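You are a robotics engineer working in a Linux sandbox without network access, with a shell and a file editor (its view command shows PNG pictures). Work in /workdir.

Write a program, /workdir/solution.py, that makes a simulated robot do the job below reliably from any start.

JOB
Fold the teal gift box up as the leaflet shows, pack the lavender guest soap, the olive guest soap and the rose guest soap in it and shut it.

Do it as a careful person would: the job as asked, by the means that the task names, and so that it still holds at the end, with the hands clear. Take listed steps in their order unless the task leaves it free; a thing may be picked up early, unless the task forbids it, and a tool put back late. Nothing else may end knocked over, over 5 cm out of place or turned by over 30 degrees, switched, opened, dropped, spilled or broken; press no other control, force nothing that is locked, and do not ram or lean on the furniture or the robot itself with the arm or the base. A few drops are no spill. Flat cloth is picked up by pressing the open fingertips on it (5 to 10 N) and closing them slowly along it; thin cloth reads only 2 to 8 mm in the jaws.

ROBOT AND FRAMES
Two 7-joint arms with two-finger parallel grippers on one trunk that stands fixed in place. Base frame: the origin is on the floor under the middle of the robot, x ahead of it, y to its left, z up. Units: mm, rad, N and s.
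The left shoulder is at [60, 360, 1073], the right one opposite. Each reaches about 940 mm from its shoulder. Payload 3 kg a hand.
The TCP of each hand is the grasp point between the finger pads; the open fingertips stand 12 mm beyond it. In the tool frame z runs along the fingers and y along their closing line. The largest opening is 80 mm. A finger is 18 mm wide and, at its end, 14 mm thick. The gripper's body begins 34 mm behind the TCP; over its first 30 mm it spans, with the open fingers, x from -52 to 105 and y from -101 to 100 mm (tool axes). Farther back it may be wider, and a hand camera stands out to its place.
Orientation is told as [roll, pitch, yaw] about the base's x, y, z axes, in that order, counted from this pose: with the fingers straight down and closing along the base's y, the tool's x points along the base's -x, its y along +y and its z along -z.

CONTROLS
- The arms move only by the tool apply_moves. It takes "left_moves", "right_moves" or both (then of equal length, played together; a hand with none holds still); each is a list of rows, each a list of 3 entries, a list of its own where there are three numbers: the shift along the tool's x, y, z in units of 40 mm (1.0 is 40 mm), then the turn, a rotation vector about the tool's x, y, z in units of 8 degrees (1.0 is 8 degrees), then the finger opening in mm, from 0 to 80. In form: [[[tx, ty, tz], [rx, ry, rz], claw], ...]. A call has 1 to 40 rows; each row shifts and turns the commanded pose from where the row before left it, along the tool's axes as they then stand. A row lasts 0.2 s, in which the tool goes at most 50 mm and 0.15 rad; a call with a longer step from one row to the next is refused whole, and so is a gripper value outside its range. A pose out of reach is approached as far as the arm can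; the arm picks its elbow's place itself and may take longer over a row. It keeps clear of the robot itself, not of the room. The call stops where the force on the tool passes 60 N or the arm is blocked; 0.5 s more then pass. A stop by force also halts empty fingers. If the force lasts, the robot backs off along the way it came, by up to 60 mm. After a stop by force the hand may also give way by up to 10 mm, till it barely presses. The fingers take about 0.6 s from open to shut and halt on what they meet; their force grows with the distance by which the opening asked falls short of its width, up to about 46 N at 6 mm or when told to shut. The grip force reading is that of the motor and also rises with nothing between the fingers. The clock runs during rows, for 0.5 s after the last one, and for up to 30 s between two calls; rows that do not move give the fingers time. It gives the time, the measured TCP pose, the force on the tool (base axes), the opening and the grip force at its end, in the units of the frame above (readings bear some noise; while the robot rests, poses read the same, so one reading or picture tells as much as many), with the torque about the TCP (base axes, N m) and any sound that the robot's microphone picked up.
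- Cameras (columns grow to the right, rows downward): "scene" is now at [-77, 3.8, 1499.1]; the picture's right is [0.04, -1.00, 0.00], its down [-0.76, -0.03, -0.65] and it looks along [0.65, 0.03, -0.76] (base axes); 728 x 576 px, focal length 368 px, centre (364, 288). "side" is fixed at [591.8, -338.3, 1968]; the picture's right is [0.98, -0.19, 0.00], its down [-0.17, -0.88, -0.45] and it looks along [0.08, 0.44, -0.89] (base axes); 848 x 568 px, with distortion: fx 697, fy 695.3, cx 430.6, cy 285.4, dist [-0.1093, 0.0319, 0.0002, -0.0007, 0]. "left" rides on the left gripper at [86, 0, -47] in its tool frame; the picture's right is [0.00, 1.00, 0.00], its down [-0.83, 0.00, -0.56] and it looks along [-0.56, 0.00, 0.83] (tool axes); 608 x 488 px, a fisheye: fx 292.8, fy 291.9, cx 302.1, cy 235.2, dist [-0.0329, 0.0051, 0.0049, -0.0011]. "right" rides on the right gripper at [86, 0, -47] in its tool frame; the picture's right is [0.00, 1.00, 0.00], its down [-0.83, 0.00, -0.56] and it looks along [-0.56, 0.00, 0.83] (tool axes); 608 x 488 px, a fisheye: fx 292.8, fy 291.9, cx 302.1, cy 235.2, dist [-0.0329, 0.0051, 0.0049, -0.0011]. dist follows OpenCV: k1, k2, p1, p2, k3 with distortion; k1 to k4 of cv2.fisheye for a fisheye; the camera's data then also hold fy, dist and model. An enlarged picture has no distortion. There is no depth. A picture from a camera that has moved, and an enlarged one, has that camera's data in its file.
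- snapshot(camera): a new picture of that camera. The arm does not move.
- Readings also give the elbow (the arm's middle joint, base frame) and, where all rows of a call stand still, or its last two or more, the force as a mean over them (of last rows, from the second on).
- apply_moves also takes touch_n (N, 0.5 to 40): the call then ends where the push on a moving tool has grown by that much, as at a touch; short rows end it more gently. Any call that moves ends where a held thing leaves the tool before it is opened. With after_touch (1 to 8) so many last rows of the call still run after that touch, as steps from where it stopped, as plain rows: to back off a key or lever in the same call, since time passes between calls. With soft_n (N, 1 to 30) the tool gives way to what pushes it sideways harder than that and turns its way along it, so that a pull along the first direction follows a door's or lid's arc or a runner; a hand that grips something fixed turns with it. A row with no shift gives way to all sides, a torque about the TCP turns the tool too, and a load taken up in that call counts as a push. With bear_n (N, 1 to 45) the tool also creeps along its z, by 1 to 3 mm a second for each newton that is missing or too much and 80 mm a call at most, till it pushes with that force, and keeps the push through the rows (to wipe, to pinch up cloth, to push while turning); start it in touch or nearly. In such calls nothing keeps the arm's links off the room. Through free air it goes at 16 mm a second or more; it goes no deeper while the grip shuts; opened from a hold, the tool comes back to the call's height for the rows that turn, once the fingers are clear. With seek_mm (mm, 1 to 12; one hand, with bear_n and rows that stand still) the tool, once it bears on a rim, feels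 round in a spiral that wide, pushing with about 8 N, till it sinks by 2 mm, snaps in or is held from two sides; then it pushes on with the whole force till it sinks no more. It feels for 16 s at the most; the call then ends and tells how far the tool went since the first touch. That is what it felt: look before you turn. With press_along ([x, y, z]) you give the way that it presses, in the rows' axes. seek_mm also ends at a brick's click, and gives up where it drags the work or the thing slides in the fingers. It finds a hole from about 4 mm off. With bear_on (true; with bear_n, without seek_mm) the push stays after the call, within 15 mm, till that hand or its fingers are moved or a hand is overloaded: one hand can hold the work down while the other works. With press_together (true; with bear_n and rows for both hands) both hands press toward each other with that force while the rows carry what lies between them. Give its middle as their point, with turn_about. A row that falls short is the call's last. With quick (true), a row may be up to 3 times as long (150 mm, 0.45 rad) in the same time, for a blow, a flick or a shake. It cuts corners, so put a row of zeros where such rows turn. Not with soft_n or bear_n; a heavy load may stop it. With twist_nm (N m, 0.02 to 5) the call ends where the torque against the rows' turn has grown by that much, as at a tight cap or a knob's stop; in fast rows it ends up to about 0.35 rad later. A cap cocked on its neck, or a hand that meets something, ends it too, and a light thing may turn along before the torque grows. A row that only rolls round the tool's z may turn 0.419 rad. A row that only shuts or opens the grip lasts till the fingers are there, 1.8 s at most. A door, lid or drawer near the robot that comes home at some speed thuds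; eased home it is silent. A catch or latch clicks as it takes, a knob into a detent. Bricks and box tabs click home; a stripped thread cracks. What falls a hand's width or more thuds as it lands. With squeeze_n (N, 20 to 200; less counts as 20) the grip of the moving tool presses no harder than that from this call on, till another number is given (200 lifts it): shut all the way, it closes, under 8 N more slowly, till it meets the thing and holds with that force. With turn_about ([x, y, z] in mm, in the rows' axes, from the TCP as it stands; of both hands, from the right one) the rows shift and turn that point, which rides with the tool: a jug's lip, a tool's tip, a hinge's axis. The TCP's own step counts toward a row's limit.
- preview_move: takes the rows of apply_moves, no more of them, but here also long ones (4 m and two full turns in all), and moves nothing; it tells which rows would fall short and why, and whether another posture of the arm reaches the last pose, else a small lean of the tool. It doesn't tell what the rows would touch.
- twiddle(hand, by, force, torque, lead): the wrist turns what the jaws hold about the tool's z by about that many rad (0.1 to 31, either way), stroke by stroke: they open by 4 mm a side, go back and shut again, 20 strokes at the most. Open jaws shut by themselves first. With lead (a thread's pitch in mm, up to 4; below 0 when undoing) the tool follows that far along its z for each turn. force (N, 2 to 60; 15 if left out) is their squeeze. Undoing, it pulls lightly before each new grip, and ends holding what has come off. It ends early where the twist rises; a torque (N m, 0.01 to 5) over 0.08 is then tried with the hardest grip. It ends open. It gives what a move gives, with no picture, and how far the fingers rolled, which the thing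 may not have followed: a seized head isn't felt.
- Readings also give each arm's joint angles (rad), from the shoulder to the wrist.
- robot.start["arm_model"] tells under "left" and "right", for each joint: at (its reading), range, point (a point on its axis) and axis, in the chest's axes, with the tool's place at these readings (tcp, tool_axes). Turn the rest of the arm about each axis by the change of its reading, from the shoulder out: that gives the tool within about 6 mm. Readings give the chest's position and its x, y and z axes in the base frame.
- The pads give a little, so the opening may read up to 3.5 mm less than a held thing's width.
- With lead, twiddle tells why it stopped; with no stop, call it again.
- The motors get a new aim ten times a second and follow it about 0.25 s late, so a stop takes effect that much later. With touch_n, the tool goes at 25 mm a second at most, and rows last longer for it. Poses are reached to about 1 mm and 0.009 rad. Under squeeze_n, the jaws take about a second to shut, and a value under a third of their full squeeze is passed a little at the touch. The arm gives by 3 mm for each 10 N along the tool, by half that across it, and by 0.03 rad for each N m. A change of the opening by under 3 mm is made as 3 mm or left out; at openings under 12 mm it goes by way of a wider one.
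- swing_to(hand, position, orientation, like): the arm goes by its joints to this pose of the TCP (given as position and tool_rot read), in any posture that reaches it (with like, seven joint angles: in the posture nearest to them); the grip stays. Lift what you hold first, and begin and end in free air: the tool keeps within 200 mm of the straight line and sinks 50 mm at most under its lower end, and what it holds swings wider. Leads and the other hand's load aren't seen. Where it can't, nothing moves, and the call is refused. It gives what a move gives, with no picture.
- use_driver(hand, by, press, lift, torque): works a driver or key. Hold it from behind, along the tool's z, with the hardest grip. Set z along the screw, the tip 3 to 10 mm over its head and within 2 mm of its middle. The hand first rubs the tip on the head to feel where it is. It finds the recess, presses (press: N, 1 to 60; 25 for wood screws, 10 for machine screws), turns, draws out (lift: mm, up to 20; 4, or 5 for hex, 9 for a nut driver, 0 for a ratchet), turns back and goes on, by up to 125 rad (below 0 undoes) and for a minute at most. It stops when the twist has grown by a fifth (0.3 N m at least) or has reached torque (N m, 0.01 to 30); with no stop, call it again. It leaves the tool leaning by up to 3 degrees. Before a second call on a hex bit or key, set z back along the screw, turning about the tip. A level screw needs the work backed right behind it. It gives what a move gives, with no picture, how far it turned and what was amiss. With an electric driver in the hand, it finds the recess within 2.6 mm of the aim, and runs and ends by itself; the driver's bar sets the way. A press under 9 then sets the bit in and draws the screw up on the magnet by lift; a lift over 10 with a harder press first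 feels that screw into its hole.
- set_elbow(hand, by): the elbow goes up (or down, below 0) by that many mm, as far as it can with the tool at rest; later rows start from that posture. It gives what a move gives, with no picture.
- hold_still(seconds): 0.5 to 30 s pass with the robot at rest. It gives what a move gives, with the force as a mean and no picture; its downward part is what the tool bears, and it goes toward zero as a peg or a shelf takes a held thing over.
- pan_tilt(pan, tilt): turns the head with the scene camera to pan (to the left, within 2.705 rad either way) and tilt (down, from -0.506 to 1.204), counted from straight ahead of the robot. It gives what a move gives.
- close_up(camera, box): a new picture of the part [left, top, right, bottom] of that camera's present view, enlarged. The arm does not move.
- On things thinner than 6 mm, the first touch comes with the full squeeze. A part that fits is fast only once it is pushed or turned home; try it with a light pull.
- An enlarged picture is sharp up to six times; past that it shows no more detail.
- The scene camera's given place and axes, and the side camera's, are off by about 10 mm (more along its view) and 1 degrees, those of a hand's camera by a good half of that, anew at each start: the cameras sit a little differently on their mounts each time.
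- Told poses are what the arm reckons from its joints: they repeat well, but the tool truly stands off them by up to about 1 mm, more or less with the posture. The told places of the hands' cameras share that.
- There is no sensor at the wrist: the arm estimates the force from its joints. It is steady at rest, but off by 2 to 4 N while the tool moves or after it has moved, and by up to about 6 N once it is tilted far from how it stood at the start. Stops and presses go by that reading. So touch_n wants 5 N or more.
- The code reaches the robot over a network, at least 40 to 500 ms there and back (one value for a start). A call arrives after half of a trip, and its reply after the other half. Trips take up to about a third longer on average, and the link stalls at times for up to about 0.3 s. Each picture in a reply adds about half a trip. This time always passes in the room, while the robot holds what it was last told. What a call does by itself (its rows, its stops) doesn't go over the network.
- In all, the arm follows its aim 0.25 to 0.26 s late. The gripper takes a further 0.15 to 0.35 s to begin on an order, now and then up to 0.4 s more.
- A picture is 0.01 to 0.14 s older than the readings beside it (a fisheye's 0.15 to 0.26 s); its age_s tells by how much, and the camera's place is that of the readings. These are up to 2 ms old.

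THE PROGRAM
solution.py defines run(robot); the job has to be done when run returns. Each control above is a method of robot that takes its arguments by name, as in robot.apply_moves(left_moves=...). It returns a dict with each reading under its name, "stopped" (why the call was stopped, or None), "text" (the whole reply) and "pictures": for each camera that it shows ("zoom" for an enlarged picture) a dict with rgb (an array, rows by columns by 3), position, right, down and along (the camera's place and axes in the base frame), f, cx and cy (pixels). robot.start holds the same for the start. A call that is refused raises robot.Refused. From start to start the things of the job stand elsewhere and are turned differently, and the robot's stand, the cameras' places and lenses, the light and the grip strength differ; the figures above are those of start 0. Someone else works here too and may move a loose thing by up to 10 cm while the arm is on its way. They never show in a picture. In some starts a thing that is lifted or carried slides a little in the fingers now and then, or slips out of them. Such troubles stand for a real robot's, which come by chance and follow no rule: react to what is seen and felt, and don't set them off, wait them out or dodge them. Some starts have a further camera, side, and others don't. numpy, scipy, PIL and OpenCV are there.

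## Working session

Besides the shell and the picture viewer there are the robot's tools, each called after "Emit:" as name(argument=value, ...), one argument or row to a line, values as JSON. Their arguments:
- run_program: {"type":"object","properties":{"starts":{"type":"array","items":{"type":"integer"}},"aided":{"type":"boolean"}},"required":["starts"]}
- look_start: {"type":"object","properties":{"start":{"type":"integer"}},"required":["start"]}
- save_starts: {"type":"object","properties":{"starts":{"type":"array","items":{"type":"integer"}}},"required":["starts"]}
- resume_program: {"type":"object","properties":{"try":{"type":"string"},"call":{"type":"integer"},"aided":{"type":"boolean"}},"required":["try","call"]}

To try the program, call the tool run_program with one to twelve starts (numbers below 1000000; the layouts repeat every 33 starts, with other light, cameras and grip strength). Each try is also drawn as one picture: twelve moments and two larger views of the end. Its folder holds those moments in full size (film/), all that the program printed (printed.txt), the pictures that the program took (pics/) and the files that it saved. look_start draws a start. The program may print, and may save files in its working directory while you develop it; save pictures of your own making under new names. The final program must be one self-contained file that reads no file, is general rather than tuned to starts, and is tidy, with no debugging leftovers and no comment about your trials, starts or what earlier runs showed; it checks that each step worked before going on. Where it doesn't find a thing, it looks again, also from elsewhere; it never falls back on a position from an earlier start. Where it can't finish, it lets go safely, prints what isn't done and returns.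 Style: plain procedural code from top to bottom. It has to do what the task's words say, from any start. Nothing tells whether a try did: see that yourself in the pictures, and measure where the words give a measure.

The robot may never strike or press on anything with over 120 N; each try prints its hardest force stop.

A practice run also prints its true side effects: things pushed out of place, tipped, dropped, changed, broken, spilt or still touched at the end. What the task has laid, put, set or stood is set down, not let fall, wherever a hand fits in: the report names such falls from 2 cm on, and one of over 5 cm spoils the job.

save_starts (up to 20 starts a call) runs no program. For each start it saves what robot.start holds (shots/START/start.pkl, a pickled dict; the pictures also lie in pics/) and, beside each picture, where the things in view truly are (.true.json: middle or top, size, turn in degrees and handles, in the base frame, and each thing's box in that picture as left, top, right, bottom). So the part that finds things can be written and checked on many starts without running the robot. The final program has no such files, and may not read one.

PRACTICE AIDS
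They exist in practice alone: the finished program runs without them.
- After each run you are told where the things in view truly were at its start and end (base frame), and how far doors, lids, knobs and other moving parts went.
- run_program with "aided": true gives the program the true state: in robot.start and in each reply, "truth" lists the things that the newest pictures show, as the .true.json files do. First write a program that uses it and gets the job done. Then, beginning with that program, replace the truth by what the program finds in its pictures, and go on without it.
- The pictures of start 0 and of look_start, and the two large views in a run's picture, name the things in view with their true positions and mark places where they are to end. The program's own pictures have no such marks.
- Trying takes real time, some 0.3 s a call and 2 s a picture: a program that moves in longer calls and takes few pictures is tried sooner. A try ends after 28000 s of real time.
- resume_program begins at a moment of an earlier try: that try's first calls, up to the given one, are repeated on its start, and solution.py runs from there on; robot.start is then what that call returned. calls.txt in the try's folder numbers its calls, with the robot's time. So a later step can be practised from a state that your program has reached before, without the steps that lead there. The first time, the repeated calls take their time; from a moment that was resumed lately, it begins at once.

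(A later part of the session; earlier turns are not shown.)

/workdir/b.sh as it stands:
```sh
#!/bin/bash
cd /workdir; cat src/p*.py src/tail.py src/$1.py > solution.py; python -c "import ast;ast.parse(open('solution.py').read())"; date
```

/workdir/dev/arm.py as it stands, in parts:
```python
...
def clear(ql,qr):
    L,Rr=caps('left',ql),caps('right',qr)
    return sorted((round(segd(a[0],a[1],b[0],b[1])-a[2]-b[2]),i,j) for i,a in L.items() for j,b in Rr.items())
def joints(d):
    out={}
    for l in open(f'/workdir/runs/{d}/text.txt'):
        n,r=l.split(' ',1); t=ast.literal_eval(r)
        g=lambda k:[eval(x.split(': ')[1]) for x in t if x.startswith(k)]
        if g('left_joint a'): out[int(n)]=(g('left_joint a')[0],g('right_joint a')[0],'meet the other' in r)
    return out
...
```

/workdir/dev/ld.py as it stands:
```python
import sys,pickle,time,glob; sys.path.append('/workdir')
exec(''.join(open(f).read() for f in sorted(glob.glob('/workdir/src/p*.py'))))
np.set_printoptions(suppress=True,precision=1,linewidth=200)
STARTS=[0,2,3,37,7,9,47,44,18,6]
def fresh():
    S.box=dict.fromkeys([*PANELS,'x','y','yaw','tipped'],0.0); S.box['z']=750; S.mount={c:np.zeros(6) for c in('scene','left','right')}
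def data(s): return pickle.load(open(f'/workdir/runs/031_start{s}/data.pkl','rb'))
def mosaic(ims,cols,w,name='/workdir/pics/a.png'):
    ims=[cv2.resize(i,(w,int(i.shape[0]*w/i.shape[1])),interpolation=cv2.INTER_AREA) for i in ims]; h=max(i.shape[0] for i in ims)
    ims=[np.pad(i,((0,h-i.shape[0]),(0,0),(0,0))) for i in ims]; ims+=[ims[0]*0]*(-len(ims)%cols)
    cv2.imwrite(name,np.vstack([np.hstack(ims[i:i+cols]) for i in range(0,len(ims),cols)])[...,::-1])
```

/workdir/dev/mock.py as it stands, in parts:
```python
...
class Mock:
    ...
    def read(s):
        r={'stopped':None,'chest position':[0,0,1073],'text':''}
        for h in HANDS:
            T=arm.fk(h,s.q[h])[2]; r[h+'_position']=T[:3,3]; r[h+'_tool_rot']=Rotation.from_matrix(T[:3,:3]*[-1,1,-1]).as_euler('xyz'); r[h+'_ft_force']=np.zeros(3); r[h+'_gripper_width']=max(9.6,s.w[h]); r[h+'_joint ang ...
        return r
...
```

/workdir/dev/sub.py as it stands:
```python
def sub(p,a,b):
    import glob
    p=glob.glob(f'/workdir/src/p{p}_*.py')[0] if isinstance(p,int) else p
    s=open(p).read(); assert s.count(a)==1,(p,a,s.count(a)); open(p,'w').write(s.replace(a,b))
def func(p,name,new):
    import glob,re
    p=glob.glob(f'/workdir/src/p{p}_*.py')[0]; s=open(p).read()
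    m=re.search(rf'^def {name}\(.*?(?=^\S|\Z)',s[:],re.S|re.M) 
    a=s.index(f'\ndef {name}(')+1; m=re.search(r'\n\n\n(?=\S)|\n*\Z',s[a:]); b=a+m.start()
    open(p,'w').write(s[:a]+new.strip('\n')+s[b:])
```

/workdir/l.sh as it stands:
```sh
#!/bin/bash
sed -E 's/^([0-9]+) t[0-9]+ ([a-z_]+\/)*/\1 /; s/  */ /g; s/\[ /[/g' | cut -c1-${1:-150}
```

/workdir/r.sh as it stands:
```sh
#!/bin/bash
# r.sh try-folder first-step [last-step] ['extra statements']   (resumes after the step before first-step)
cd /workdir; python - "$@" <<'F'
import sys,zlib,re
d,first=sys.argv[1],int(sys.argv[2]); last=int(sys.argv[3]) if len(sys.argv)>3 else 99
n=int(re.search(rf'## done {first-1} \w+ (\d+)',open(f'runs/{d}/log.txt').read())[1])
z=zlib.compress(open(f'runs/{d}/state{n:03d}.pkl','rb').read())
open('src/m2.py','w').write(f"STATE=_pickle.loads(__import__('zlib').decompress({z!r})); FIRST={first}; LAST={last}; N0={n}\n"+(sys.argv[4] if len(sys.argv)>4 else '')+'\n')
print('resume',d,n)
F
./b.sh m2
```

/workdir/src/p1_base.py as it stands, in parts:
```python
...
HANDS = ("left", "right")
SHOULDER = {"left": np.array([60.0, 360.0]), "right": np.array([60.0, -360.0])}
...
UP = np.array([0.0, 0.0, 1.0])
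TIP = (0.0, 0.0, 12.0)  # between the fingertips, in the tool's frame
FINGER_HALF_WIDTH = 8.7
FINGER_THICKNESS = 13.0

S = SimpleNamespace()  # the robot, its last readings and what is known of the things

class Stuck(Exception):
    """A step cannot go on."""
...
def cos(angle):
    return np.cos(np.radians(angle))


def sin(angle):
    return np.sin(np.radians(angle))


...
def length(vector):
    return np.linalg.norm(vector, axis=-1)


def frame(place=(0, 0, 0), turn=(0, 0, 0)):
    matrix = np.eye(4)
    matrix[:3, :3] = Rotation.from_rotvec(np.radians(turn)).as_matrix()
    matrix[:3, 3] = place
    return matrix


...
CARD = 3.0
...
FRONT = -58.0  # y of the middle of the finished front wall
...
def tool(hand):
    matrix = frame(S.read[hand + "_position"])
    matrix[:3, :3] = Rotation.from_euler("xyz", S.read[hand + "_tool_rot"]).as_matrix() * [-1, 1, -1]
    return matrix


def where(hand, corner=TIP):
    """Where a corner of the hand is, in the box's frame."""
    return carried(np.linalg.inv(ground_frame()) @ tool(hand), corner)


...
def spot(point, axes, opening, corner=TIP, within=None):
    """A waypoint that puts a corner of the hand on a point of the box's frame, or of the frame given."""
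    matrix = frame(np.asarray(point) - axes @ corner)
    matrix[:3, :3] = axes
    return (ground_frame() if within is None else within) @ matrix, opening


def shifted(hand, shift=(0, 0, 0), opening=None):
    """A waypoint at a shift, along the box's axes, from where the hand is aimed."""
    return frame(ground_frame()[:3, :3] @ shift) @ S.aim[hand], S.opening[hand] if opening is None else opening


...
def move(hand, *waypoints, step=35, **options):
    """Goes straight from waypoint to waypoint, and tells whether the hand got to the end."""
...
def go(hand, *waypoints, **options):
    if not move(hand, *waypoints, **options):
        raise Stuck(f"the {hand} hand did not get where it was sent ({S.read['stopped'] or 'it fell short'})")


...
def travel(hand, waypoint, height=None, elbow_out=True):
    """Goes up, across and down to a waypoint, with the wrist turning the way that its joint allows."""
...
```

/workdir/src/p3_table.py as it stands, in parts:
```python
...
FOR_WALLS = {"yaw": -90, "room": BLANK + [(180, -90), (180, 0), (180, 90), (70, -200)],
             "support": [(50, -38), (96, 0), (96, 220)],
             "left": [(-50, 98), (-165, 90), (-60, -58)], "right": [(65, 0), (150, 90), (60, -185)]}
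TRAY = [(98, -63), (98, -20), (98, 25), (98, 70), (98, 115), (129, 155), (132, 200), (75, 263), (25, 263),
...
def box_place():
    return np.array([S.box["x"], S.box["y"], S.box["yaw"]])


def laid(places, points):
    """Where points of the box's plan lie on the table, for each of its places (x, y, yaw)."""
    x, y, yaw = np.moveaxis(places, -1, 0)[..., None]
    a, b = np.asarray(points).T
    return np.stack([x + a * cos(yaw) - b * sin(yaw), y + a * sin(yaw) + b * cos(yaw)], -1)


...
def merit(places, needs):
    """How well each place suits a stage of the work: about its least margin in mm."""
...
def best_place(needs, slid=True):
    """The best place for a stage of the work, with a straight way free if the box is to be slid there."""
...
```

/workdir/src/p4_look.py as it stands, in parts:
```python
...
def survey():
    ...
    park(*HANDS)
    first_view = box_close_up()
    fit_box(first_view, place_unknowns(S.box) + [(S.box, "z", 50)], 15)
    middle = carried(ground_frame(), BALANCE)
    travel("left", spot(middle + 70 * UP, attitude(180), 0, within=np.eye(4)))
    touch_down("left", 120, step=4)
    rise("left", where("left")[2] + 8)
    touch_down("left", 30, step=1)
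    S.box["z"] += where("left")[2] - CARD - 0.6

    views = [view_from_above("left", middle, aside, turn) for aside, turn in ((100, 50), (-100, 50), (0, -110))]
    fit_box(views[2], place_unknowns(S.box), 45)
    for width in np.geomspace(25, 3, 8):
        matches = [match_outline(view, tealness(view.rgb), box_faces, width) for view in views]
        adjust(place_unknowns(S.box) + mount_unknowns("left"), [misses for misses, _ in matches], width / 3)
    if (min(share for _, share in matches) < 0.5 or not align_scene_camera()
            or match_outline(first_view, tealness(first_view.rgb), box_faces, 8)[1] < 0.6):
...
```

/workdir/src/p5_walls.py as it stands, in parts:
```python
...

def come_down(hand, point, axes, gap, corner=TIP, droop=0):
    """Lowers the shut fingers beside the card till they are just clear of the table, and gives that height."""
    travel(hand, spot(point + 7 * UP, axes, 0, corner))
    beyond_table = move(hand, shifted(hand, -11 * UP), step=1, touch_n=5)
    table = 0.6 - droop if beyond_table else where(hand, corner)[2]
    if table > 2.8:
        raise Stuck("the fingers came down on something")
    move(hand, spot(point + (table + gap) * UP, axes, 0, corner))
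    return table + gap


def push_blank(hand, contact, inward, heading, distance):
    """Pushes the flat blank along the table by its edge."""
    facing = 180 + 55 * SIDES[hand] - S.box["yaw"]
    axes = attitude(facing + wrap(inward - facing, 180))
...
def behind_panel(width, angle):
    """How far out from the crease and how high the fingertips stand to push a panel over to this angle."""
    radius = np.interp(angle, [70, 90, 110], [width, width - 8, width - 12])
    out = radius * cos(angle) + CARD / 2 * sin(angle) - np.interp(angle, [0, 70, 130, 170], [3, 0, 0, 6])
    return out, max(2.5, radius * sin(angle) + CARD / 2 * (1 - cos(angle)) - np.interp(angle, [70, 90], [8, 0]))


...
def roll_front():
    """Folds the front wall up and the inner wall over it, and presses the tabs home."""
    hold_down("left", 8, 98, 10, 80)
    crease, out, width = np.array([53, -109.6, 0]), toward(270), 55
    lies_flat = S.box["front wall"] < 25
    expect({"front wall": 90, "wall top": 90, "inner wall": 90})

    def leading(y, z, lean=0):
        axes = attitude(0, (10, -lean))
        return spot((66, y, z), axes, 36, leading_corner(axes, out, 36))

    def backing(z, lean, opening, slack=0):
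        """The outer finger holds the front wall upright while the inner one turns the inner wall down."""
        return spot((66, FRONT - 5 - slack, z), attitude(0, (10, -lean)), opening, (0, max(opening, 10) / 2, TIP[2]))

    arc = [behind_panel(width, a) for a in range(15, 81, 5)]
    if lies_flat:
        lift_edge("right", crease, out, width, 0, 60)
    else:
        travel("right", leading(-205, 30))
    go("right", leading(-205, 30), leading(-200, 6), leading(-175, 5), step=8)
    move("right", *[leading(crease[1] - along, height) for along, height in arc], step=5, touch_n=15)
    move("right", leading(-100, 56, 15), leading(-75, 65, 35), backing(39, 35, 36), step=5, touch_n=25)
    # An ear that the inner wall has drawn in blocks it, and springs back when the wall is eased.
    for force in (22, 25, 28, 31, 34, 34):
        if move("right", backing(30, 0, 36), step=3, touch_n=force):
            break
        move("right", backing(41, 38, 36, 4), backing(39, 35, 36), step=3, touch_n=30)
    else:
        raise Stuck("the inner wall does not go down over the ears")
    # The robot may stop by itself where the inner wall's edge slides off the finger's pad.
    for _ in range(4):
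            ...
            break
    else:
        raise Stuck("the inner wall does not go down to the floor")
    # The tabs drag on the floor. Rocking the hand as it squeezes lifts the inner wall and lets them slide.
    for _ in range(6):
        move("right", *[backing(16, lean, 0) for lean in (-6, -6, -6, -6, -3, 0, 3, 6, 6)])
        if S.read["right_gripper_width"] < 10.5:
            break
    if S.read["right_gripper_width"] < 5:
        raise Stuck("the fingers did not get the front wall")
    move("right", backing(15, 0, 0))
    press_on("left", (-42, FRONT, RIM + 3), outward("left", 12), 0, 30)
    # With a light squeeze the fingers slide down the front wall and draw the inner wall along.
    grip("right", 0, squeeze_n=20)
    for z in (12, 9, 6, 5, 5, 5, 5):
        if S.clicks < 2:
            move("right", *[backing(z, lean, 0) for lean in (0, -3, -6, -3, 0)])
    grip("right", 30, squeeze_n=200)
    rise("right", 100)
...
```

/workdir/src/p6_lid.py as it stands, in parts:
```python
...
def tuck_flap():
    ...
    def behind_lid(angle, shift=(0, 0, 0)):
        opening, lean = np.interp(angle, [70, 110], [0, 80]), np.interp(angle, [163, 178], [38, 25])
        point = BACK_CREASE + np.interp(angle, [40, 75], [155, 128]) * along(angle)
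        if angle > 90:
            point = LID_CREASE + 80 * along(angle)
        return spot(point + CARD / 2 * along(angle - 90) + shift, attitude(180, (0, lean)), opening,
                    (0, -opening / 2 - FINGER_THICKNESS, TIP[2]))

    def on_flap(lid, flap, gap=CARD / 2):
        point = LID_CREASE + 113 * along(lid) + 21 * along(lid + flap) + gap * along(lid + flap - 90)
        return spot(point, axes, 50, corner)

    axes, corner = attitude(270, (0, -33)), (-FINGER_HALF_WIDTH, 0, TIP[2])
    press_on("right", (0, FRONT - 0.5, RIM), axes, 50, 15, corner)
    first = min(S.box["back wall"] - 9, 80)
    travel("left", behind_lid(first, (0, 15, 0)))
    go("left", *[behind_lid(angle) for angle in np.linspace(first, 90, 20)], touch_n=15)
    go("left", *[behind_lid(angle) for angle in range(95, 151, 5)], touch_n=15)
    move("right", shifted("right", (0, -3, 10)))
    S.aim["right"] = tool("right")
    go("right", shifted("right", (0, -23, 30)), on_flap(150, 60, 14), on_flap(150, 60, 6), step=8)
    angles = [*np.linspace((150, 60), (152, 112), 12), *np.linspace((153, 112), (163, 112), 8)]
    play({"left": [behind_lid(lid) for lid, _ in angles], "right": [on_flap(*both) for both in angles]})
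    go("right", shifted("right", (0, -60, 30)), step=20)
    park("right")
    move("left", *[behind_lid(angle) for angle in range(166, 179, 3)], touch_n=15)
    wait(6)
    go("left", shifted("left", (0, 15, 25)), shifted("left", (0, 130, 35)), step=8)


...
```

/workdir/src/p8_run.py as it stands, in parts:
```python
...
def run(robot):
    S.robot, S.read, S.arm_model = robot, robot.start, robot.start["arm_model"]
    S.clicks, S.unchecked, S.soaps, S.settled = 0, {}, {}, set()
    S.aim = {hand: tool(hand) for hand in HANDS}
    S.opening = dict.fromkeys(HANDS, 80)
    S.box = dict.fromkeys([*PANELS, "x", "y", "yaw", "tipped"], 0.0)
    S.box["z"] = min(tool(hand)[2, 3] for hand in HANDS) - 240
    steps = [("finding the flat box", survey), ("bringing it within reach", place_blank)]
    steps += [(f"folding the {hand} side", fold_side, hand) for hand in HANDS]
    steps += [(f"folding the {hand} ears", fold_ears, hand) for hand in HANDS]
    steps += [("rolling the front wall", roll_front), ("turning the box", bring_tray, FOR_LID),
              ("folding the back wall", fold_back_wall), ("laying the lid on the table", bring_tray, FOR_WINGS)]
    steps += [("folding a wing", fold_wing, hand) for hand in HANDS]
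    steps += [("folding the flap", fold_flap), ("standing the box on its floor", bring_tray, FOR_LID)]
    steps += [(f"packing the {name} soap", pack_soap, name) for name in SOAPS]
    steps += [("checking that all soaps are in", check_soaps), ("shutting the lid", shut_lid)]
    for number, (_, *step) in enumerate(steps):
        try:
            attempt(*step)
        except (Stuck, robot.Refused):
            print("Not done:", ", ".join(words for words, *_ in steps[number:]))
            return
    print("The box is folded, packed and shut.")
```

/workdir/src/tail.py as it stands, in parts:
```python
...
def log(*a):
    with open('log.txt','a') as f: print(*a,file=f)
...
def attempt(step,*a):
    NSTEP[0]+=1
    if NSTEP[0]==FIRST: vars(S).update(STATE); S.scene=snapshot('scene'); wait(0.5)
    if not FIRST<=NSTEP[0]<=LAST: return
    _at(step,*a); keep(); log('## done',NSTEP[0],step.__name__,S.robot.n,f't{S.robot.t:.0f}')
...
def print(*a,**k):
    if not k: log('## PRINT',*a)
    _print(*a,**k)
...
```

```bash
cd /workdir && grep -E '^(119|120|123|124|131|132|133|15[0-9]|16[0-9]) ' runs/055_start10/text.txt | cut -c1-420 | grep -E '^(120|124|132|133|163|164)'; awk '/^152 /{f=1} f' runs/055_start10/log.txt | ./l.sh 150 | sed -n 10,20p; cat dev/mock.py | head -120; cat dev/arm.py | head -60
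```

```text
120 ['left_joint angles: [-2.41, 1.271, 2.243, 2.691, -0.843, 1.567, 0.382]', 'left_elbow: [-109.8, 600.0, 1215.0]', 'right_joint angles: [0.401, 0.892, 0.461, 1.726, -0.276, 0.571, -1.236]', 'right_elbow: [315.0, -212.1, 1214.1]', "right joints allow a turn about the tool's z of: [4.014, -2.793]"]
124 ['left_joint angles: [-1.19, 0.801, 0.946, 2.55, -1.546, 0.412, 0.628]', 'left_elbow: [219.1, 577.1, 1258.1]', 'right_joint angles: [0.401, 0.894, 0.459, 1.723, -0.278, 0.572, -1.236]', 'right_elbow: [314.9, -212.1, 1212.9]', "left joints allow a turn about the tool's z of: [4.189, -1.396]"]
132 ['left_joint angles: [-0.037, 0.091, 0.642, 2.869, 1.501, 0.026, -2.37]', 'left_elbow: [156.0, 314.0, 1382.0]', 'right_joint angles: [0.401, 0.895, 0.461, 1.723, -0.278, 0.571, -1.237]', 'right_elbow: [314.9, -212.1, 1212.9]', "left joints allow a turn about the tool's z of: [1.222, -4.363]"]
133 ['left_joint angles: [-0.323, 0.241, 0.908, 2.777, 1.761, -0.103, -2.693]', 'left_elbow: [199.0, 338.1, 1368.0]', 'right_joint angles: [0.396, 0.895, 0.461, 1.721, -0.274, 0.574, -1.237]', 'right_elbow: [315.9, -212.9, 1213.0]', "left joints allow a turn about the tool's z of: [1.047, 0.0]", 'the left forearm leant on something, up to 34 N', 'stops so far: 1, the hardest at 76 N', 'stopped in row 3 (right hand): 
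163 ['left_joint angles: [-0.065, 0.087, 0.66, 2.875, 1.442, 0.028, -2.328]', 'left_elbow: [155.2, 315.0, 1381.9]', 'right_joint angles: [0.408, 0.899, 0.45, 1.709, -0.264, 0.576, -1.253]', 'right_elbow: [314.9, -211.1, 1212.0]', "left joints allow a turn about the tool's z of: [1.222, -4.363]", 'stops so far: 1, the hardest at 76 N']
164 ['left_joint angles: [-0.48, 0.538, 0.948, 2.868, 0.92, -0.384, -2.03]', 'left_elbow: [270.9, 394.1, 1320.0]', 'right_joint angles: [0.407, 0.899, 0.45, 1.709, -0.264, 0.576, -1.253]', 'right_elbow: [314.9, -211.1, 1212.0]', "left joints allow a turn about the tool's z of: [3.491, -0.349]", 'stops so far: 1, the hardest at 76 N']
161 fold_ear L [-63.6 42. 16.1] F [3 -2 0] g80.0 LBE=90
162 rise L [-63.3 42.2 100.4] F [-1 0 -1] g80.0
163 travel L [-109.5 -64.1 63.1] F [2 0 0] g80.0
164 fold_ear L [-98.9 -64.4 12.7] F [0 0 1] g80.0
165 fold_ear L [-64.1 -41. 18.1] F [1 -2 -3] g80.0 LS=78 LFE=58
166 grip L [-63.6 -41. 18. ] F [1 -3 -2] g40.0 LFE=85
167 fold_ear L [-60.8 -18.6 14.8] F [2 -3 0] g40.0 LS=75 LFE=128
168 fold_ear L [-61.4 -30.9 17.2] F [-1 1 1] g40.0 LS=73 LFE=106
169 fold_ear L [-64.4 -41.9 17.3] F [1 -1 0] g80.0 LFE=66
170 rise L [-64.7 -41.6 98.8] F [0 1 -1] g80.0
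171 rise L [-64.3 -41.9 127.7] F [0 0 -1] g80.0
exec(open('ld.py').read())
import arm,traceback
from scipy.optimize import least_squares
RG={h:np.array(arm.M[h]['range']) for h in HANDS}
PL=pickle.load(open('places.pkl','rb'))
PL[15]=([np.array(p,float) for p in([500,110,-75],[520,30,0],[680,90,95],[520,30,0])],745)
PL[5]=([np.array(p,float) for p in([620,0,-72],[640,-60,-10],[780,-30,80],[640,-60,-10])],745)
PL[8]=([np.array(p,float) for p in([600,150,-102],[630,60,15],[790,120,105],[630,60,15])],745)
def ik(h,G,ps,q0):
    r=least_squares(lambda q:np.r_[arm.err(arm.fk(h,q)[2],G)*10,np.radians(wrap(arm.psi(h,q)-ps))],np.clip(q0,RG[h][:,0]+.01,RG[h][:,1]-.01),bounds=RG[h].T); return r.x
def capsarr(h,q):
    c=arm.caps(h,q); u=np.linspace(0,1,7)[:,None]
    return np.vstack([a+(b-a)*u for a,b,r in c.values()]),np.repeat([r for a,b,r in c.values()],7),np.repeat(list(c),7)
SW=[]
class Mock:
    class Refused(Exception): pass
    def __init__(s): s.q={h:posture(h,frame(PARK[h])@frame(turn=(0,180,0)),PARKED_ELBOW[h]) for h in HANDS}; s.rec=[]; s.start={'arm_model':arm.M}; s.w={h:80 for h in HANDS}
    def read(s):
        r={'stopped':None,'chest position':[0,0,1073],'text':''}
        for h in HANDS:
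            T=arm.fk(h,s.q[h])[2]; r[h+'_position']=T[:3,3]; r[h+'_tool_rot']=Rotation.from_matrix(T[:3,:3]*[-1,1,-1]).as_euler('xyz'); r[h+'_ft_force']=np.zeros(3); r[h+'_gripper_width']=max(9.6,s.w[h]); r[h+'_joint angles']=s.q[h]
        return r
    def note(s):
        (a,ra,na),(b,rb,nb)=(capsarr(h,s.q[h]) for h in HANDS)
        d=length(a[:,None]-b)-ra[:,None]-rb; d+=12*((na=='hand')[:,None]&(nb=='hand')); i,j=np.unravel_index(d.argmin(),d.shape)
        m=np.array([np.minimum(s.q[h]-RG[h][:,0],RG[h][:,1]-s.q[h]) for h in HANDS]); m[:,1]+=.5; hi,ji=np.unravel_index(m.argmin(),m.shape)
        fs=[f for f in traceback.extract_stack() if f.filename=='<string>' and f.name not in('play','move','go','<genexpr>','note','apply_moves','swing_to','<module>','<lambda>','job')]
        s.rec.append(dict(step=STEP[0],at=f'{fs[-1].name}' if fs else '',cl=d.min(),pair=f'{na[i]}-{nb[j]}',m=m.min(),j='LR'[hi]+str(ji+1),q={h:s.q[h].copy() for h in HANDS},R=(b,rb)))
    def apply_moves(s,**kw):
        mv={h:kw[h+'_moves'] for h in HANDS if h+'_moves' in kw}; G={h:arm.fk(h,s.q[h])[2] for h in mv}
        for k in range(len(next(iter(mv.values())))):
            for h in mv:
                t,r,s.w[h]=mv[h][k]; G[h]=G[h]@frame(np.array(t)*40,np.array(r)*8); s.q[h]=arm.track(h,s.q[h],G[h],n=2)
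            if k%2: s.note()
        s.note(); return s.read()
    def swing_to(s,hand,position,orientation,like):
        G=frame(position); G[:3,:3]=Rotation.from_euler('xyz',orientation).as_matrix()*[-1,1,-1]; q0=s.q[hand]; q1=arm.track(hand,like,G,n=12)
        p0=arm.fk(hand,q0)[2][:3,3]; v=G[:3,3]-p0; dev=0; sink=0
        for u in np.linspace(0,1,8): s.q[hand]=q0+(q1-q0)*u; s.note(); p=arm.fk(hand,s.q[hand])[2][:3,3]; dev=max(dev,length(np.cross(p-p0,v))/length(v)); sink=max(sink,min(p0[2],G[2,3])-p[2])
        SW.append((round(dev),round(sink),round(abs(q1-like).max(),2),hand,STEP[0],q0,q1))
        return s.read()
    def hold_still(s,seconds): return s.read()
STEP=['']; S.arm_model=arm.M; S.read={'chest position':[0,0,1073]}
def touch_down(hand,depth,step=1): move(hand,shifted(hand,-8*UP))
def bear(*a,**k): pass
def look(): park(*HANDS); S.unchecked={}
def job(key,only=None):
    places,z=PL[key]; it=iter(places[1:]); globals()['best_place']=lambda *a,**k: next(it)
    fresh(); S.box.update(zip(('x','y','yaw'),places[0]),z=z); S.robot=Mock(); S.read=S.robot.read(); S.clicks=2; S.unchecked={}; S.aim={h:tool(h) for h in HANDS}; S.opening=dict.fromkeys(HANDS,80)
    steps=[(fold_side,h) for h in HANDS]+[(fold_ears,h) for h in HANDS]+[(roll_front,),(bring_tray,FOR_LID),(fold_back_wall,),(bring_tray,FOR_WINGS)]+[(fold_wing,h) for h in HANDS]+[(fold_flap,),(bring_tray,FOR_LID),(shut_lid,)]
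    for f,*a in steps:
        STEP[0]=f.__name__
        try: f(*a)
        except Stuck as e: print(key,f.__name__,'STUCK',e); S.aim={h:tool(h) for h in HANDS}; look()
    return S.robot.rec
def report(keys=None):
    R={k:job(k) for k in keys or PL}
    for st in dict.fromkeys(r['step'] for r in next(iter(R.values()))):
        c=sorted((min((r for r in rec if r['step']==st),key=lambda r:r['cl'])|{'k':k} for k,rec in R.items()),key=lambda r:r['cl'])
        m=sorted((min((r for r in rec if r['step']==st),key=lambda r:r['m'])|{'k':k} for k,rec in R.items()),key=lambda r:r['m'])
        print(st,'| CL',*[f"{r['k']}:{r['cl']:.0f}" for r in c[:6]],c[0]['at'],c[0]['pair'],'| LIM',*[f"{r['k']}:{r['m']:.2f}{r['j']}" for r in m[:5]],m[0]['at'])
    for h in HANDS:
        W=[w for w in SW if w[3]==h]; print(h,np.percentile([w[:3] for w in W],[50,90,100],axis=0).T.ravel(),[max(W,key=lambda w:w[i])[4:] for i in range(2)])
    return R
if __name__=='__main__': report()
import pickle,re,ast,glob,numpy as np
from scipy.spatial.transform import Rotation as R
M=pickle.load(open('/workdir/shots/0/start.pkl','rb'))['arm_model']
SG={"left":-1,"right":1}
def fk(h,q,z0=1073):
    m=M[h]; T=np.eye(4); T[2,3]=z0; P=[];A=[]
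    for i in range(7):
        p=np.array(m['point'][i]);a=np.array(m['axis'][i]);a=a/np.linalg.norm(a)
        P.append(T[:3,:3]@p+T[:3,3]);A.append(T[:3,:3]@a)
        D=np.eye(4);D[:3,:3]=R.from_rotvec(a*(q[i]-m['at'][i])).as_matrix();D[:3,3]=p-D[:3,:3]@p;T=T@D
    E=np.eye(4);E[:3,:3]=np.array(m['tool_axes']).T;E[:3,3]=m['tcp']
    return np.array(P),np.array(A),T@E
def caps(h,q):
    P,A,T=fk(h,q); x,y,z=T[:3,:3].T; t=T[:3,3]; w=P[4]; f=A[4]*(-1 if h=="left" else 1); s=A[5]*SG[h]
    o=t-207*z-w; o/=np.linalg.norm(o)
    return {'elbow':(P[3]-60*A[3],P[3]+60*A[3],60),'fore':(w-310*f,w-210*f,60),'thin':(w-200*f+80*s,w-60*f+80*s,25),'j6':(w-10*s,w+70*s,50),
      'j7':(t-267*z,t-127*z,44),'l6':(w,t-207*z,45),'hand':(t-65*z-75*y,t-65*z+75*y,30),'cam':(t-65*z,t-65*z+80*x,28)}
def segd(a,b,c,d):
    u=np.linspace(0,1,15)[:,None]; p=a+(b-a)*u; v=d-c; k=np.clip((p-c)@v/(v@v),0,1)[:,None]
    return np.linalg.norm(p-c-k*v,axis=1).min()
def clear(ql,qr):
    L,Rr=caps('left',ql),caps('right',qr)
    return sorted((round(segd(a[0],a[1],b[0],b[1])-a[2]-b[2]),i,j) for i,a in L.items() for j,b in Rr.items())
def joints(d):
    out={}
    for l in open(f'/workdir/runs/{d}/text.txt'):
        n,r=l.split(' ',1); t=ast.literal_eval(r)
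        g=lambda k:[eval(x.split(': ')[1]) for x in t if x.startswith(k)]
        if g('left_joint a'): out[int(n)]=(g('left_joint a')[0],g('right_joint a')[0],'meet the other' in r)
    return out
if __name__=='__main__':
    import sys
    for d in sys.argv[1:]:
        names={int(l.split()[0]):l.split()[2] for l in open(f'/workdir/runs/{d}/log.txt') if l[0].isdigit() and len(l.split())>2}
        best={}
        for n,(ql,qr,met) in joints(d).items():
            c=clear(ql,qr); key=(names[n].split('/')[0] if '/' in names[n] else names[n],met and n)
            if key not in best or c[0][0]<best[key][1][0][0]: best[key]=(n,c[:2],ql,qr,names[n][-25:])
        print(d)
        for k,(n,c,ql,qr,nm) in best.items():
            if c[0][0]<70: print('  ',n,nm,'MET' if k[1] else '',c,'q5',round(ql[4],1),round(qr[4],1))
def jac(h,q):
    P,A,T=fk(h,q); return np.vstack([np.cross(A,T[:3,3]-P).T/1000,A.T]),T
def err(T,G): return np.r_[(G[:3,3]-T[:3,3])/1000,R.from_matrix(G[:3,:3]@T[:3,:3].T).as_rotvec()]
def track(h,q,G,w=np.ones(7),n=None):
    q=np.array(q,float); n=n or int(max(np.linalg.norm(err(fk(h,q)[2],G)[:3])/.02,np.linalg.norm(err(fk(h,q)[2],G)[3:])/.08))+1
    for k in list(range(n,0,-1))+[1]:
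        J,T=jac(h,q); e=err(T,G)/k; w=np.ones(7); rg=np.array(M[h]['range'])
        for _ in range(2):
            Jw=J/w; dq=(Jw.T@np.linalg.solve(Jw@Jw.T+1e-5*np.eye(6),e))/w
            hit=((q+dq<rg[:,0])|(q+dq>rg[:,1]))&(np.arange(7)==1)
            if not hit.any(): break
            w[hit]=30
        q+=dq
    return q
def psi(h,q):
    P,A,T=fk(h,q); u=P[4]-P[0]; u/=np.linalg.norm(u); e=P[3]-P[0]; s=np.cross([0,0,1],u); s/=np.linalg.norm(s); up=np.cross(u,s)
    return np.degrees(np.arctan2(e@s,e@up))*(1 if h=='left' else -1)
```

```bash
cd /workdir && ls runs/055_start10/film runs/055_start5/film; grep -h 'passed its limit' runs/04[5-9]*/log.txt runs/05*/log.txt | grep -v PRINT | ./l.sh 160
```

```text
runs/055_start10/film:
00_0s.png
01_39s.png
02_65s.png
03_106s.png
04_136s.png
05_198s.png
06_247s.png
07_345s.png
08_429s.png
09_594s.png
10_698s.png
11_778s.png

runs/055_start5/film:
00_0s.png
01_40s.png
02_87s.png
03_129s.png
04_193s.png
05_317s.png
06_442s.png
07_686s.png
08_803s.png
09_943s.png
10_1160s.png
11_1302s.png
337 roll_front R [68.1 -51.4 50. ] F [2 1 5] g36.2 STOP:nd): the force on the tool passed its limit at 64 N (the readings are from after the stop); the commande
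133 fold_ear L [-106.9 -62.7 51.3] F [0 -1 -1] g80.0 STOP:nd): the force on the tool passed its limit at 76 N (the readings are from after the stop); the comman
238 roll_front R [67.4 -51.2 37.4] F [0 -2 -1] g27.0 STOP:nd): the force on the tool passed its limit at 70 N (the readings are from after the stop); the comman
301 travel R [52.4 -182.8 16. ] F [0 0 1] g10.0 STOP:nd): the force on the tool passed its limit at 60 N (the readings are from after the stop); the commanded p
266 roll_front R [65.3 -43.8 56.2] F [1 2 0] g36.1 STOP:nd): the force on the tool passed its limit at 65 N (the readings are from after the stop); the commande
```

```bash
cd /workdir/dev && ls; cat ld.py; grep -l places.pkl *.py; cat sub.py
```

```text
arm.py
c1.py
e1.py
e10.py
e11.py
e12.py
e13.py
e14.py
e15.py
e16.py
e17.py
e18.py
e2.py
e3.py
e4.py
e5.py
e6.py
e7.py
e8.py
e9.py
edge.py
fold0.py
fold1.py
jt.py
ld.py
lib0.py
lib1.py
mock.py
mont.py
places.pkl
r1.py
r2.py
r3.py
sub.py
t1.py
t10.py
t11.py
t12.py
t13.py
t14.py
t15.py
t2.py
t3.py
t4.py
t5.py
t6.py
t7.py
t8.py
t9.py
two.py
import sys,pickle,time,glob; sys.path.append('/workdir')
exec(''.join(open(f).read() for f in sorted(glob.glob('/workdir/src/p*.py'))))
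np.set_printoptions(suppress=True,precision=1,linewidth=200)
STARTS=[0,2,3,37,7,9,47,44,18,6]
def fresh():
    S.box=dict.fromkeys([*PANELS,'x','y','yaw','tipped'],0.0); S.box['z']=750; S.mount={c:np.zeros(6) for c in('scene','left','right')}
def data(s): return pickle.load(open(f'/workdir/runs/031_start{s}/data.pkl','rb'))
def mosaic(ims,cols,w,name='/workdir/pics/a.png'):
    ims=[cv2.resize(i,(w,int(i.shape[0]*w/i.shape[1])),interpolation=cv2.INTER_AREA) for i in ims]; h=max(i.shape[0] for i in ims)
    ims=[np.pad(i,((0,h-i.shape[0]),(0,0),(0,0))) for i in ims]; ims+=[ims[0]*0]*(-len(ims)%cols)
    cv2.imwrite(name,np.vstack([np.hstack(ims[i:i+cols]) for i in range(0,len(ims),cols)])[...,::-1])
mock.py
t12.py
def sub(p,a,b):
    import glob
    p=glob.glob(f'/workdir/src/p{p}_*.py')[0] if isinstance(p,int) else p
    s=open(p).read(); assert s.count(a)==1,(p,a,s.count(a)); open(p,'w').write(s.replace(a,b))
def func(p,name,new):
    import glob,re
    p=glob.glob(f'/workdir/src/p{p}_*.py')[0]; s=open(p).read()
    m=re.search(rf'^def {name}\(.*?(?=^\S|\Z)',s[:],re.S|re.M) 
    a=s.index(f'\ndef {name}(')+1; m=re.search(r'\n\n\n(?=\S)|\n*\Z',s[a:]); b=a+m.start()
    open(p,'w').write(s[:a]+new.strip('\n')+s[b:])
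```

```bash
cd /workdir && for r in 045_start3 045_start7 046_start17 049_start0 049_start1 049_start2 049_start4 055_start5 055_start6 055_start8 055_start9 055_start10 055_start11; do echo $r $(awk '/## done 2/{f=1} f' runs/$r/log.txt | grep -m1 '## look' | grep -o '\[[^]]*\]' | head -1) pushes $(awk '/## done 2/{exit} 1' runs/$r/log.txt | grep -c '## look') leant: $(grep -c 'leant on' runs/$r/text.txt) met: $(grep -c 'meet the other' runs/$r/text.txt); done; grep -h -o "the [a-z ]* leant on[^']*" runs/04[5-9]*/text.txt runs/05*/text.txt | sort | uniq -c
```

```text
045_start3 [498. -15. -81.] pushes 1 leant: 0 met: 6
045_start7 [525. 277. -76.] pushes 9 leant: 0 met: 0
046_start17 [500. 205. -67.] pushes 5 leant: 0 met: 0
049_start0 [546. 237. -89.] pushes 5 leant: 0 met: 0
049_start1 [499. 271. -77.] pushes 3 leant: 0 met: 0
049_start2 [483. 271. -78.] pushes 8 leant: 0 met: 0
049_start4 [ 593. 231. -103.] pushes 6 leant: 0 met: 1
055_start5 [597. 77. -82.] pushes 9 leant: 0 met: 0
055_start6 [579. 249. -96.] pushes 8 leant: 0 met: 0
055_start8 [599. 196. -95.] pushes 11 leant: 0 met: 0
055_start9 [492. 270. -79.] pushes 7 leant: 0 met: 0
055_start10 [468. 184. -56.] pushes 3 leant: 2 met: 0
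055_start11 [512. 259. -80.] pushes 10 leant: 0 met: 0
      1 the left forearm leant on something, up to 34 N
      1 the left forearm leant on something, up to 7 N
```

```bash
cd /workdir/dev && cat t12.py | head -30; cat > t16.py <<'E'
exec(open('ld.py').read())
import arm,re
for d in sys.argv[1:]:
    L=open(f'/workdir/runs/{d}/log.txt').read()
    names={int(l.split()[0]):l.split()[2] for l in L.split('\n') if l[:1].isdigit() and len(l.split())>2}
    J=arm.joints(d); n2=int(re.search(r'## done 2 \w+ (\d+)',L)[1]); st=pickle.load(open(f'/workdir/runs/{d}/state{n2:03d}.pkl','rb')); vars(S).update(st)
    p=box_place(); g=best_place(FOR_WALLS,False)
    c=sorted((arm.clear(*J[n])[0],n) for n in J if 'fold_ear' in names.get(n,''))
    if not c: continue
    n=c[0][1]
    print(d,p.round(),'goal',g,f'merit {merit(p,FOR_WALLS):.0f}/{merit(g,FOR_WALLS):.0f}','dist',length(laid(p,[(-150,-63)])-SHOULDER['left']).round(),length(laid(p,[(150,-63)])-SHOULDER['right']).round(),c[0],np.array(J[n][0]))
E
python t16.py 045_start3 045_start7 046_start17 049_start0 049_start1 049_start2 049_start4 055_start5 055_start8 055_start9 055_start10 055_start11; grep 'leant' ../runs/055_start10/text.txt | cut -c1-200
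```

```text
exec(open('t4.py').read().split("\nif __name__")[0])
O={}
for s in STARTS:
    D=setup(s); map_table(); o=[]
    for needs,slid in((FOR_WALLS,False),(FOR_LID,True),(FOR_WINGS,True),(FOR_LID,True)):
        g=best_place(needs,slid); S.box.update(x=g[0],y=g[1],yaw=g[2]); o.append(g)
    print(s,*o,round(S.box['z'])); O[s]=(o,S.box['z'])
pickle.dump(O,open('places.pkl','wb'))
133 ['left_joint angles: [-0.323, 0.241, 0.908, 2.777, 1.761, -0.103, -2.693]', 'left_elbow: [199.0, 338.1, 1368.0]', 'right_joint angles: [0.396, 0.895, 0.461, 1.721, -0.274, 0.574, -1.237]', 'right_
134 ['left_joint angles: [-0.443, -0.225, 1.058, 2.972, 1.299, 0.281, -2.108]', 'left_elbow: [63.1, 282.0, 1390.0]', 'right_joint angles: [0.396, 0.895, 0.463, 1.719, -0.274, 0.572, -1.237]', 'right_eTraceback (most recent call last):
  File "/workdir/dev/t16.py", line 8, in <module>
    c=sorted((arm.clear(*J[n])[0],n) for n in J if 'fold_ear' in names.get(n,''))
  File "/workdir/dev/t16.py", line 8, in <genexpr>
    c=sorted((arm.clear(*J[n])[0],n) for n in J if 'fold_ear' in names.get(n,''))
              ~~~~~~~~~^^^^^^^
TypeError: clear() takes 2 positional arguments but 3 were given
```

```bash
cd /workdir/dev && sed -i 's/arm.clear(\*J\[n\])/arm.clear(*J[n][:2])/' t16.py && python t16.py 045_start3 045_start7 046_start17 049_start0 049_start1 049_start2 049_start4 055_start5 055_start8 055_start9 055_start10 055_start11
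```

```text
045_start3 [496. -14. -81.] goal [530.  10. -85.] merit 29/47 dist [423.] [439.] ((20, 'j7', 'j6'), 104) [-0.7  0.8  1.2  2.4 -1.1  0.6 -0.2]
045_start7 [525. 277. -76.] goal [520. 280. -80.] merit 4/10 dist [370.] [648.] ((38, 'hand', 'hand'), 178) [-1.2  1.   1.1  2.4 -1.4  0.7 -0.4]
046_start17 [499. 204. -67.] goal [500. 200. -70.] merit 43/45 dist [326.] [595.] ((40, 'hand', 'hand'), 182) [-0.9  0.9  0.9  2.4 -1.5  0.4  0. ]
049_start0 [547. 237. -89.] goal [550. 250. -90.] merit 28/30 dist [422.] [617.] ((39, 'hand', 'hand'), 191) [-0.9  0.9  0.9  2.3 -1.1  0.5 -0.7]
049_start1 [499. 271. -77.] goal [490. 270. -75.] merit 26/29 dist [345.] [625.] ((40, 'hand', 'hand'), 160) [-1.1  0.8  0.9  2.5 -1.3  0.4 -0.4]
049_start2 [483. 270. -78.] goal [500. 280. -80.] merit 21/26 dist [334.] [613.] ((39, 'hand', 'hand'), 215) [-1.1  0.8  0.9  2.5 -1.3  0.4 -0.4]
049_start4 [ 593.  230. -103.] goal [580. 190. -90.] merit 30/42 dist [507.] [634.] ((39, 'hand', 'hand'), 193) [-0.8  1.   0.9  2.1 -0.9  0.6 -1.1]
055_start5 [597.  78. -82.] goal [600.  90. -85.] merit 48/49 dist [476.] [568.] ((38, 'hand', 'hand'), 235) [-0.5  1.   0.8  2.  -1.   0.6 -0.4]
055_start8 [598. 195. -95.] goal [600. 200. -95.] merit 26/31 dist [490.] [619.] ((39, 'hand', 'hand'), 257) [-0.8  1.   0.9  2.1 -1.   0.6 -0.9]
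055_start9 [492. 270. -79.] goal [490. 270. -75.] merit 27/32 dist [345.] [617.] ((40, 'hand', 'hand'), 204) [-1.1  0.8  0.9  2.5 -1.3  0.4 -0.5]
055_start10 [468. 184. -56.] goal [480. 180. -60.] merit 39/41 dist [285.] [584.] ((19, 'j6', 'j6'), 133) [-0.3  0.2  0.9  2.8  1.8 -0.1 -2.7]
055_start11 [511. 259. -80.] goal [510. 260. -80.] merit 35/35 dist [364.] [620.] ((40, 'hand', 'hand'), 237) [-1.   0.9  0.9  2.4 -1.3  0.4 -0.5]
```

```bash
cd /workdir && cp -r src src_bak_055 && python - <<'E'
exec(open('dev/sub.py').read())
sub(3,'''"left": [(-50, 98), (-165, 90), (-60, -58)], "right": [(65, 0), (150, 90), (60, -185)]}''','''"left": [(-50, 98), (-165, 90), (-150, -63)], "right": [(65, 0), (150, 90), (150, -63), (60, -185)]}''')
E
cd dev; python t16.py 045_start3 045_start7 046_start17 049_start0 049_start1 049_start2 049_start4 055_start5 055_start8 055_start9 055_start10 055_start11 | cut -c1-90
```

```text
045_start3 [496. -14. -81.] goal [530.  10. -85.] merit 29/47 dist [423.] [439.] ((20, 'j7
045_start7 [525. 277. -76.] goal [520. 280. -80.] merit 4/10 dist [370.] [648.] ((38, 'han
046_start17 [499. 204. -67.] goal [510. 250. -80.] merit 24/40 dist [326.] [595.] ((40, 'h
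049_start0 [547. 237. -89.] goal [550. 250. -90.] merit 28/30 dist [422.] [617.] ((39, 'ha
049_start1 [499. 271. -77.] goal [500. 260. -80.] merit 25/28 dist [345.] [625.] ((40, 'ha
049_start2 [483. 270. -78.] goal [500. 280. -80.] merit 19/26 dist [334.] [613.] ((39, 'ha
049_start4 [ 593.  230. -103.] goal [580. 190. -90.] merit 30/42 dist [507.] [634.] ((39, 
055_start5 [597.  78. -82.] goal [600.  90. -85.] merit 48/49 dist [476.] [568.] ((38, 'ha
055_start8 [598. 195. -95.] goal [600. 200. -95.] merit 26/31 dist [490.] [619.] ((39, 'ha
055_start9 [492. 270. -79.] goal [500. 280. -80.] merit 26/32 dist [345.] [617.] ((40, 'ha
055_start10 [468. 184. -56.] goal [500. 230. -80.] merit -21/26 dist [285.] [584.] ((19, '
055_start11 [511. 259. -80.] goal [510. 260. -80.] merit 35/35 dist [364.] [620.] ((40, 'h
```

View /workdir/runs/055_start5/film/10_1160s.png

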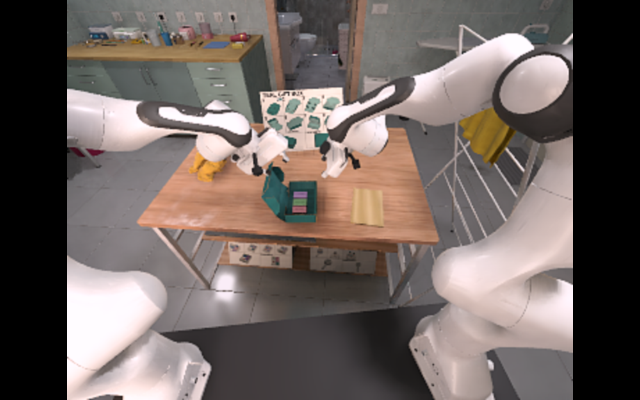

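```bash
cd /workdir && python - <<'E'
exec(open('dev/sub.py').read())
sub(1,'''    matrix = frame(S.read[hand + "_position"])
''','''    matrix = frame(S.read[hand + "_position"] - S.height_error[hand] * UP)
''')
sub(8,'''    S.aim = {hand: tool(hand) for hand in HANDS}
    S.opening = dict.fromkeys(HANDS, 80)
''','''    S.opening, S.height_error = dict.fromkeys(HANDS, 80), dict.fromkeys(HANDS, 0)
    S.aim = {hand: tool(hand) for hand in HANDS}
''')
func(5,'come_down','''
def come_down(hand, point, axes, gap, corner=TIP, droop=0):
    """Lowers the shut fingers beside the card till they are just clear of the table, and gives that height."""
    travel(hand, spot(point + 8 * UP, axes, 0, corner))
    if move(hand, shifted(hand, -13 * UP), step=1, touch_n=5):
        gap -= droop  # beyond the table's edge the card may hang down
    elif where(hand, corner)[2] > 5:
        raise Stuck("the fingers came down on something")
    else:
        S.height_error[hand] += where(hand, corner)[2] - TOUCH_GAP
        S.aim[hand] = tool(hand)
    move(hand, spot(point + (TOUCH_GAP + gap) * UP, axes, 0, corner))
    return TOUCH_GAP + gap
''')
sub(1,'''FINGER_THICKNESS = 13.0
''','''FINGER_THICKNESS = 13.0
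TOUCH_GAP = 0.6  # how far the hand gives way after it has stopped at a touch
''')
sub(4,'''where("left")[2] - CARD - 0.6''','''where("left")[2] - CARD - TOUCH_GAP''')
sub(6,'''    go("left", *[behind_lid(angle) for angle in range(95, 151, 5)], touch_n=15)
    move("right", shifted("right", (0, -3, 10)))
    S.aim["right"] = tool("right")
    go("right", shifted("right", (0, -23, 30)), on_flap(150, 60, 14), on_flap(150, 60, 6), step=8)
''','''    go("left", *[behind_lid(angle) for angle in range(94, 130, 5)], touch_n=15)
    move("right", shifted("right", (0, -8, 9)))
    S.aim["right"] = tool("right")
    go("right", shifted("right", (0, -38, 12)), step=12)
    go("left", *[behind_lid(angle) for angle in range(134, 151, 4)], touch_n=15)
    go("right", on_flap(150, 60, 45), on_flap(150, 60, 6), step=8)
''')
sub(5,'''    lies_flat = S.box["front wall"] < 25
''','''    lies_flat = S.box["front wall"] + S.box["wall top"] < 20
''')
sub(5,'''    move("right", leading(-100, 56, 15), leading(-75, 65, 35), backing(39, 35, 36), step=5, touch_n=25)
''','''    # A first, wide sweep raises the front wall, so that in the second the outer finger gets behind it.
    for _ in range(3):
        move("right", *[leading(y, z, 15) for y, z in SWEEP], step=5, touch_n=15)
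        move("right", leading(-85, 82, 15), leading(-135, 55), leading(-125, 45), step=10)
        move("right", leading(-100, 56, 15), leading(-75, 65, 35), backing(39, 35, 36), step=5, touch_n=20)
        if where("right")[1] > -55:
            break
        move("right", leading(-135, 55), step=10)
    else:
        raise Stuck("the front wall does not come up")
''')
sub(5,'''    arc = [behind_panel(width, a) for a in range(15, 81, 5)]
''','''    arc = [behind_panel(width, a) for a in range(15, 61, 5)]
    SWEEP = [(FRONT - 82 * cos(a), 82 * sin(a)) for a in range(40, 106, 13)]
''')
sub(5,'''    if S.read["right_gripper_width"] < 5:
        raise Stuck("the fingers did not get the front wall")
    move("right", backing(15, 0, 0))''','''    if not 5 < S.read["right_gripper_width"] < 16:
        raise Stuck("the fingers did not get the front wall")
    move("right", backing(15, 0, 0))''')
E
sed -i 's/if NSTEP\[0\]==FIRST: vars(S).update(STATE);/if NSTEP[0]==FIRST: vars(S).update(STATE);/' src/tail.py
sed -i 's/^def fresh():/def fresh():\n    S.height_error=dict.fromkeys(HANDS,0)/' dev/ld.py
grep -h -B3 'press_on/travel L' runs/04[5-9]*/log.txt runs/05*/log.txt | grep -E ' roll_front R' | grep -o ' g[0-9.]*' | sort | uniq -c | tr '\n' ' '
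./r.sh 055_start10 7 7
```

```text
      4  g0.0       1  g18.6       1  g18.8       7  g8.8       6  g8.9       8  g9.0       3  g9.1      22  g9.2 resume 055_start10 210
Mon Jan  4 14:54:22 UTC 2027
```

```bash
cd /workdir && python - <<'E'
exec(open('dev/sub.py').read())
sub(5,'''leading(-135, 55), leading(-125, 45), step=10)''','''leading(-135, 55), step=10)''')
E
./r.sh 055_start10 7 7
```

```text
resume 055_start10 210
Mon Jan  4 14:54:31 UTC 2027
```

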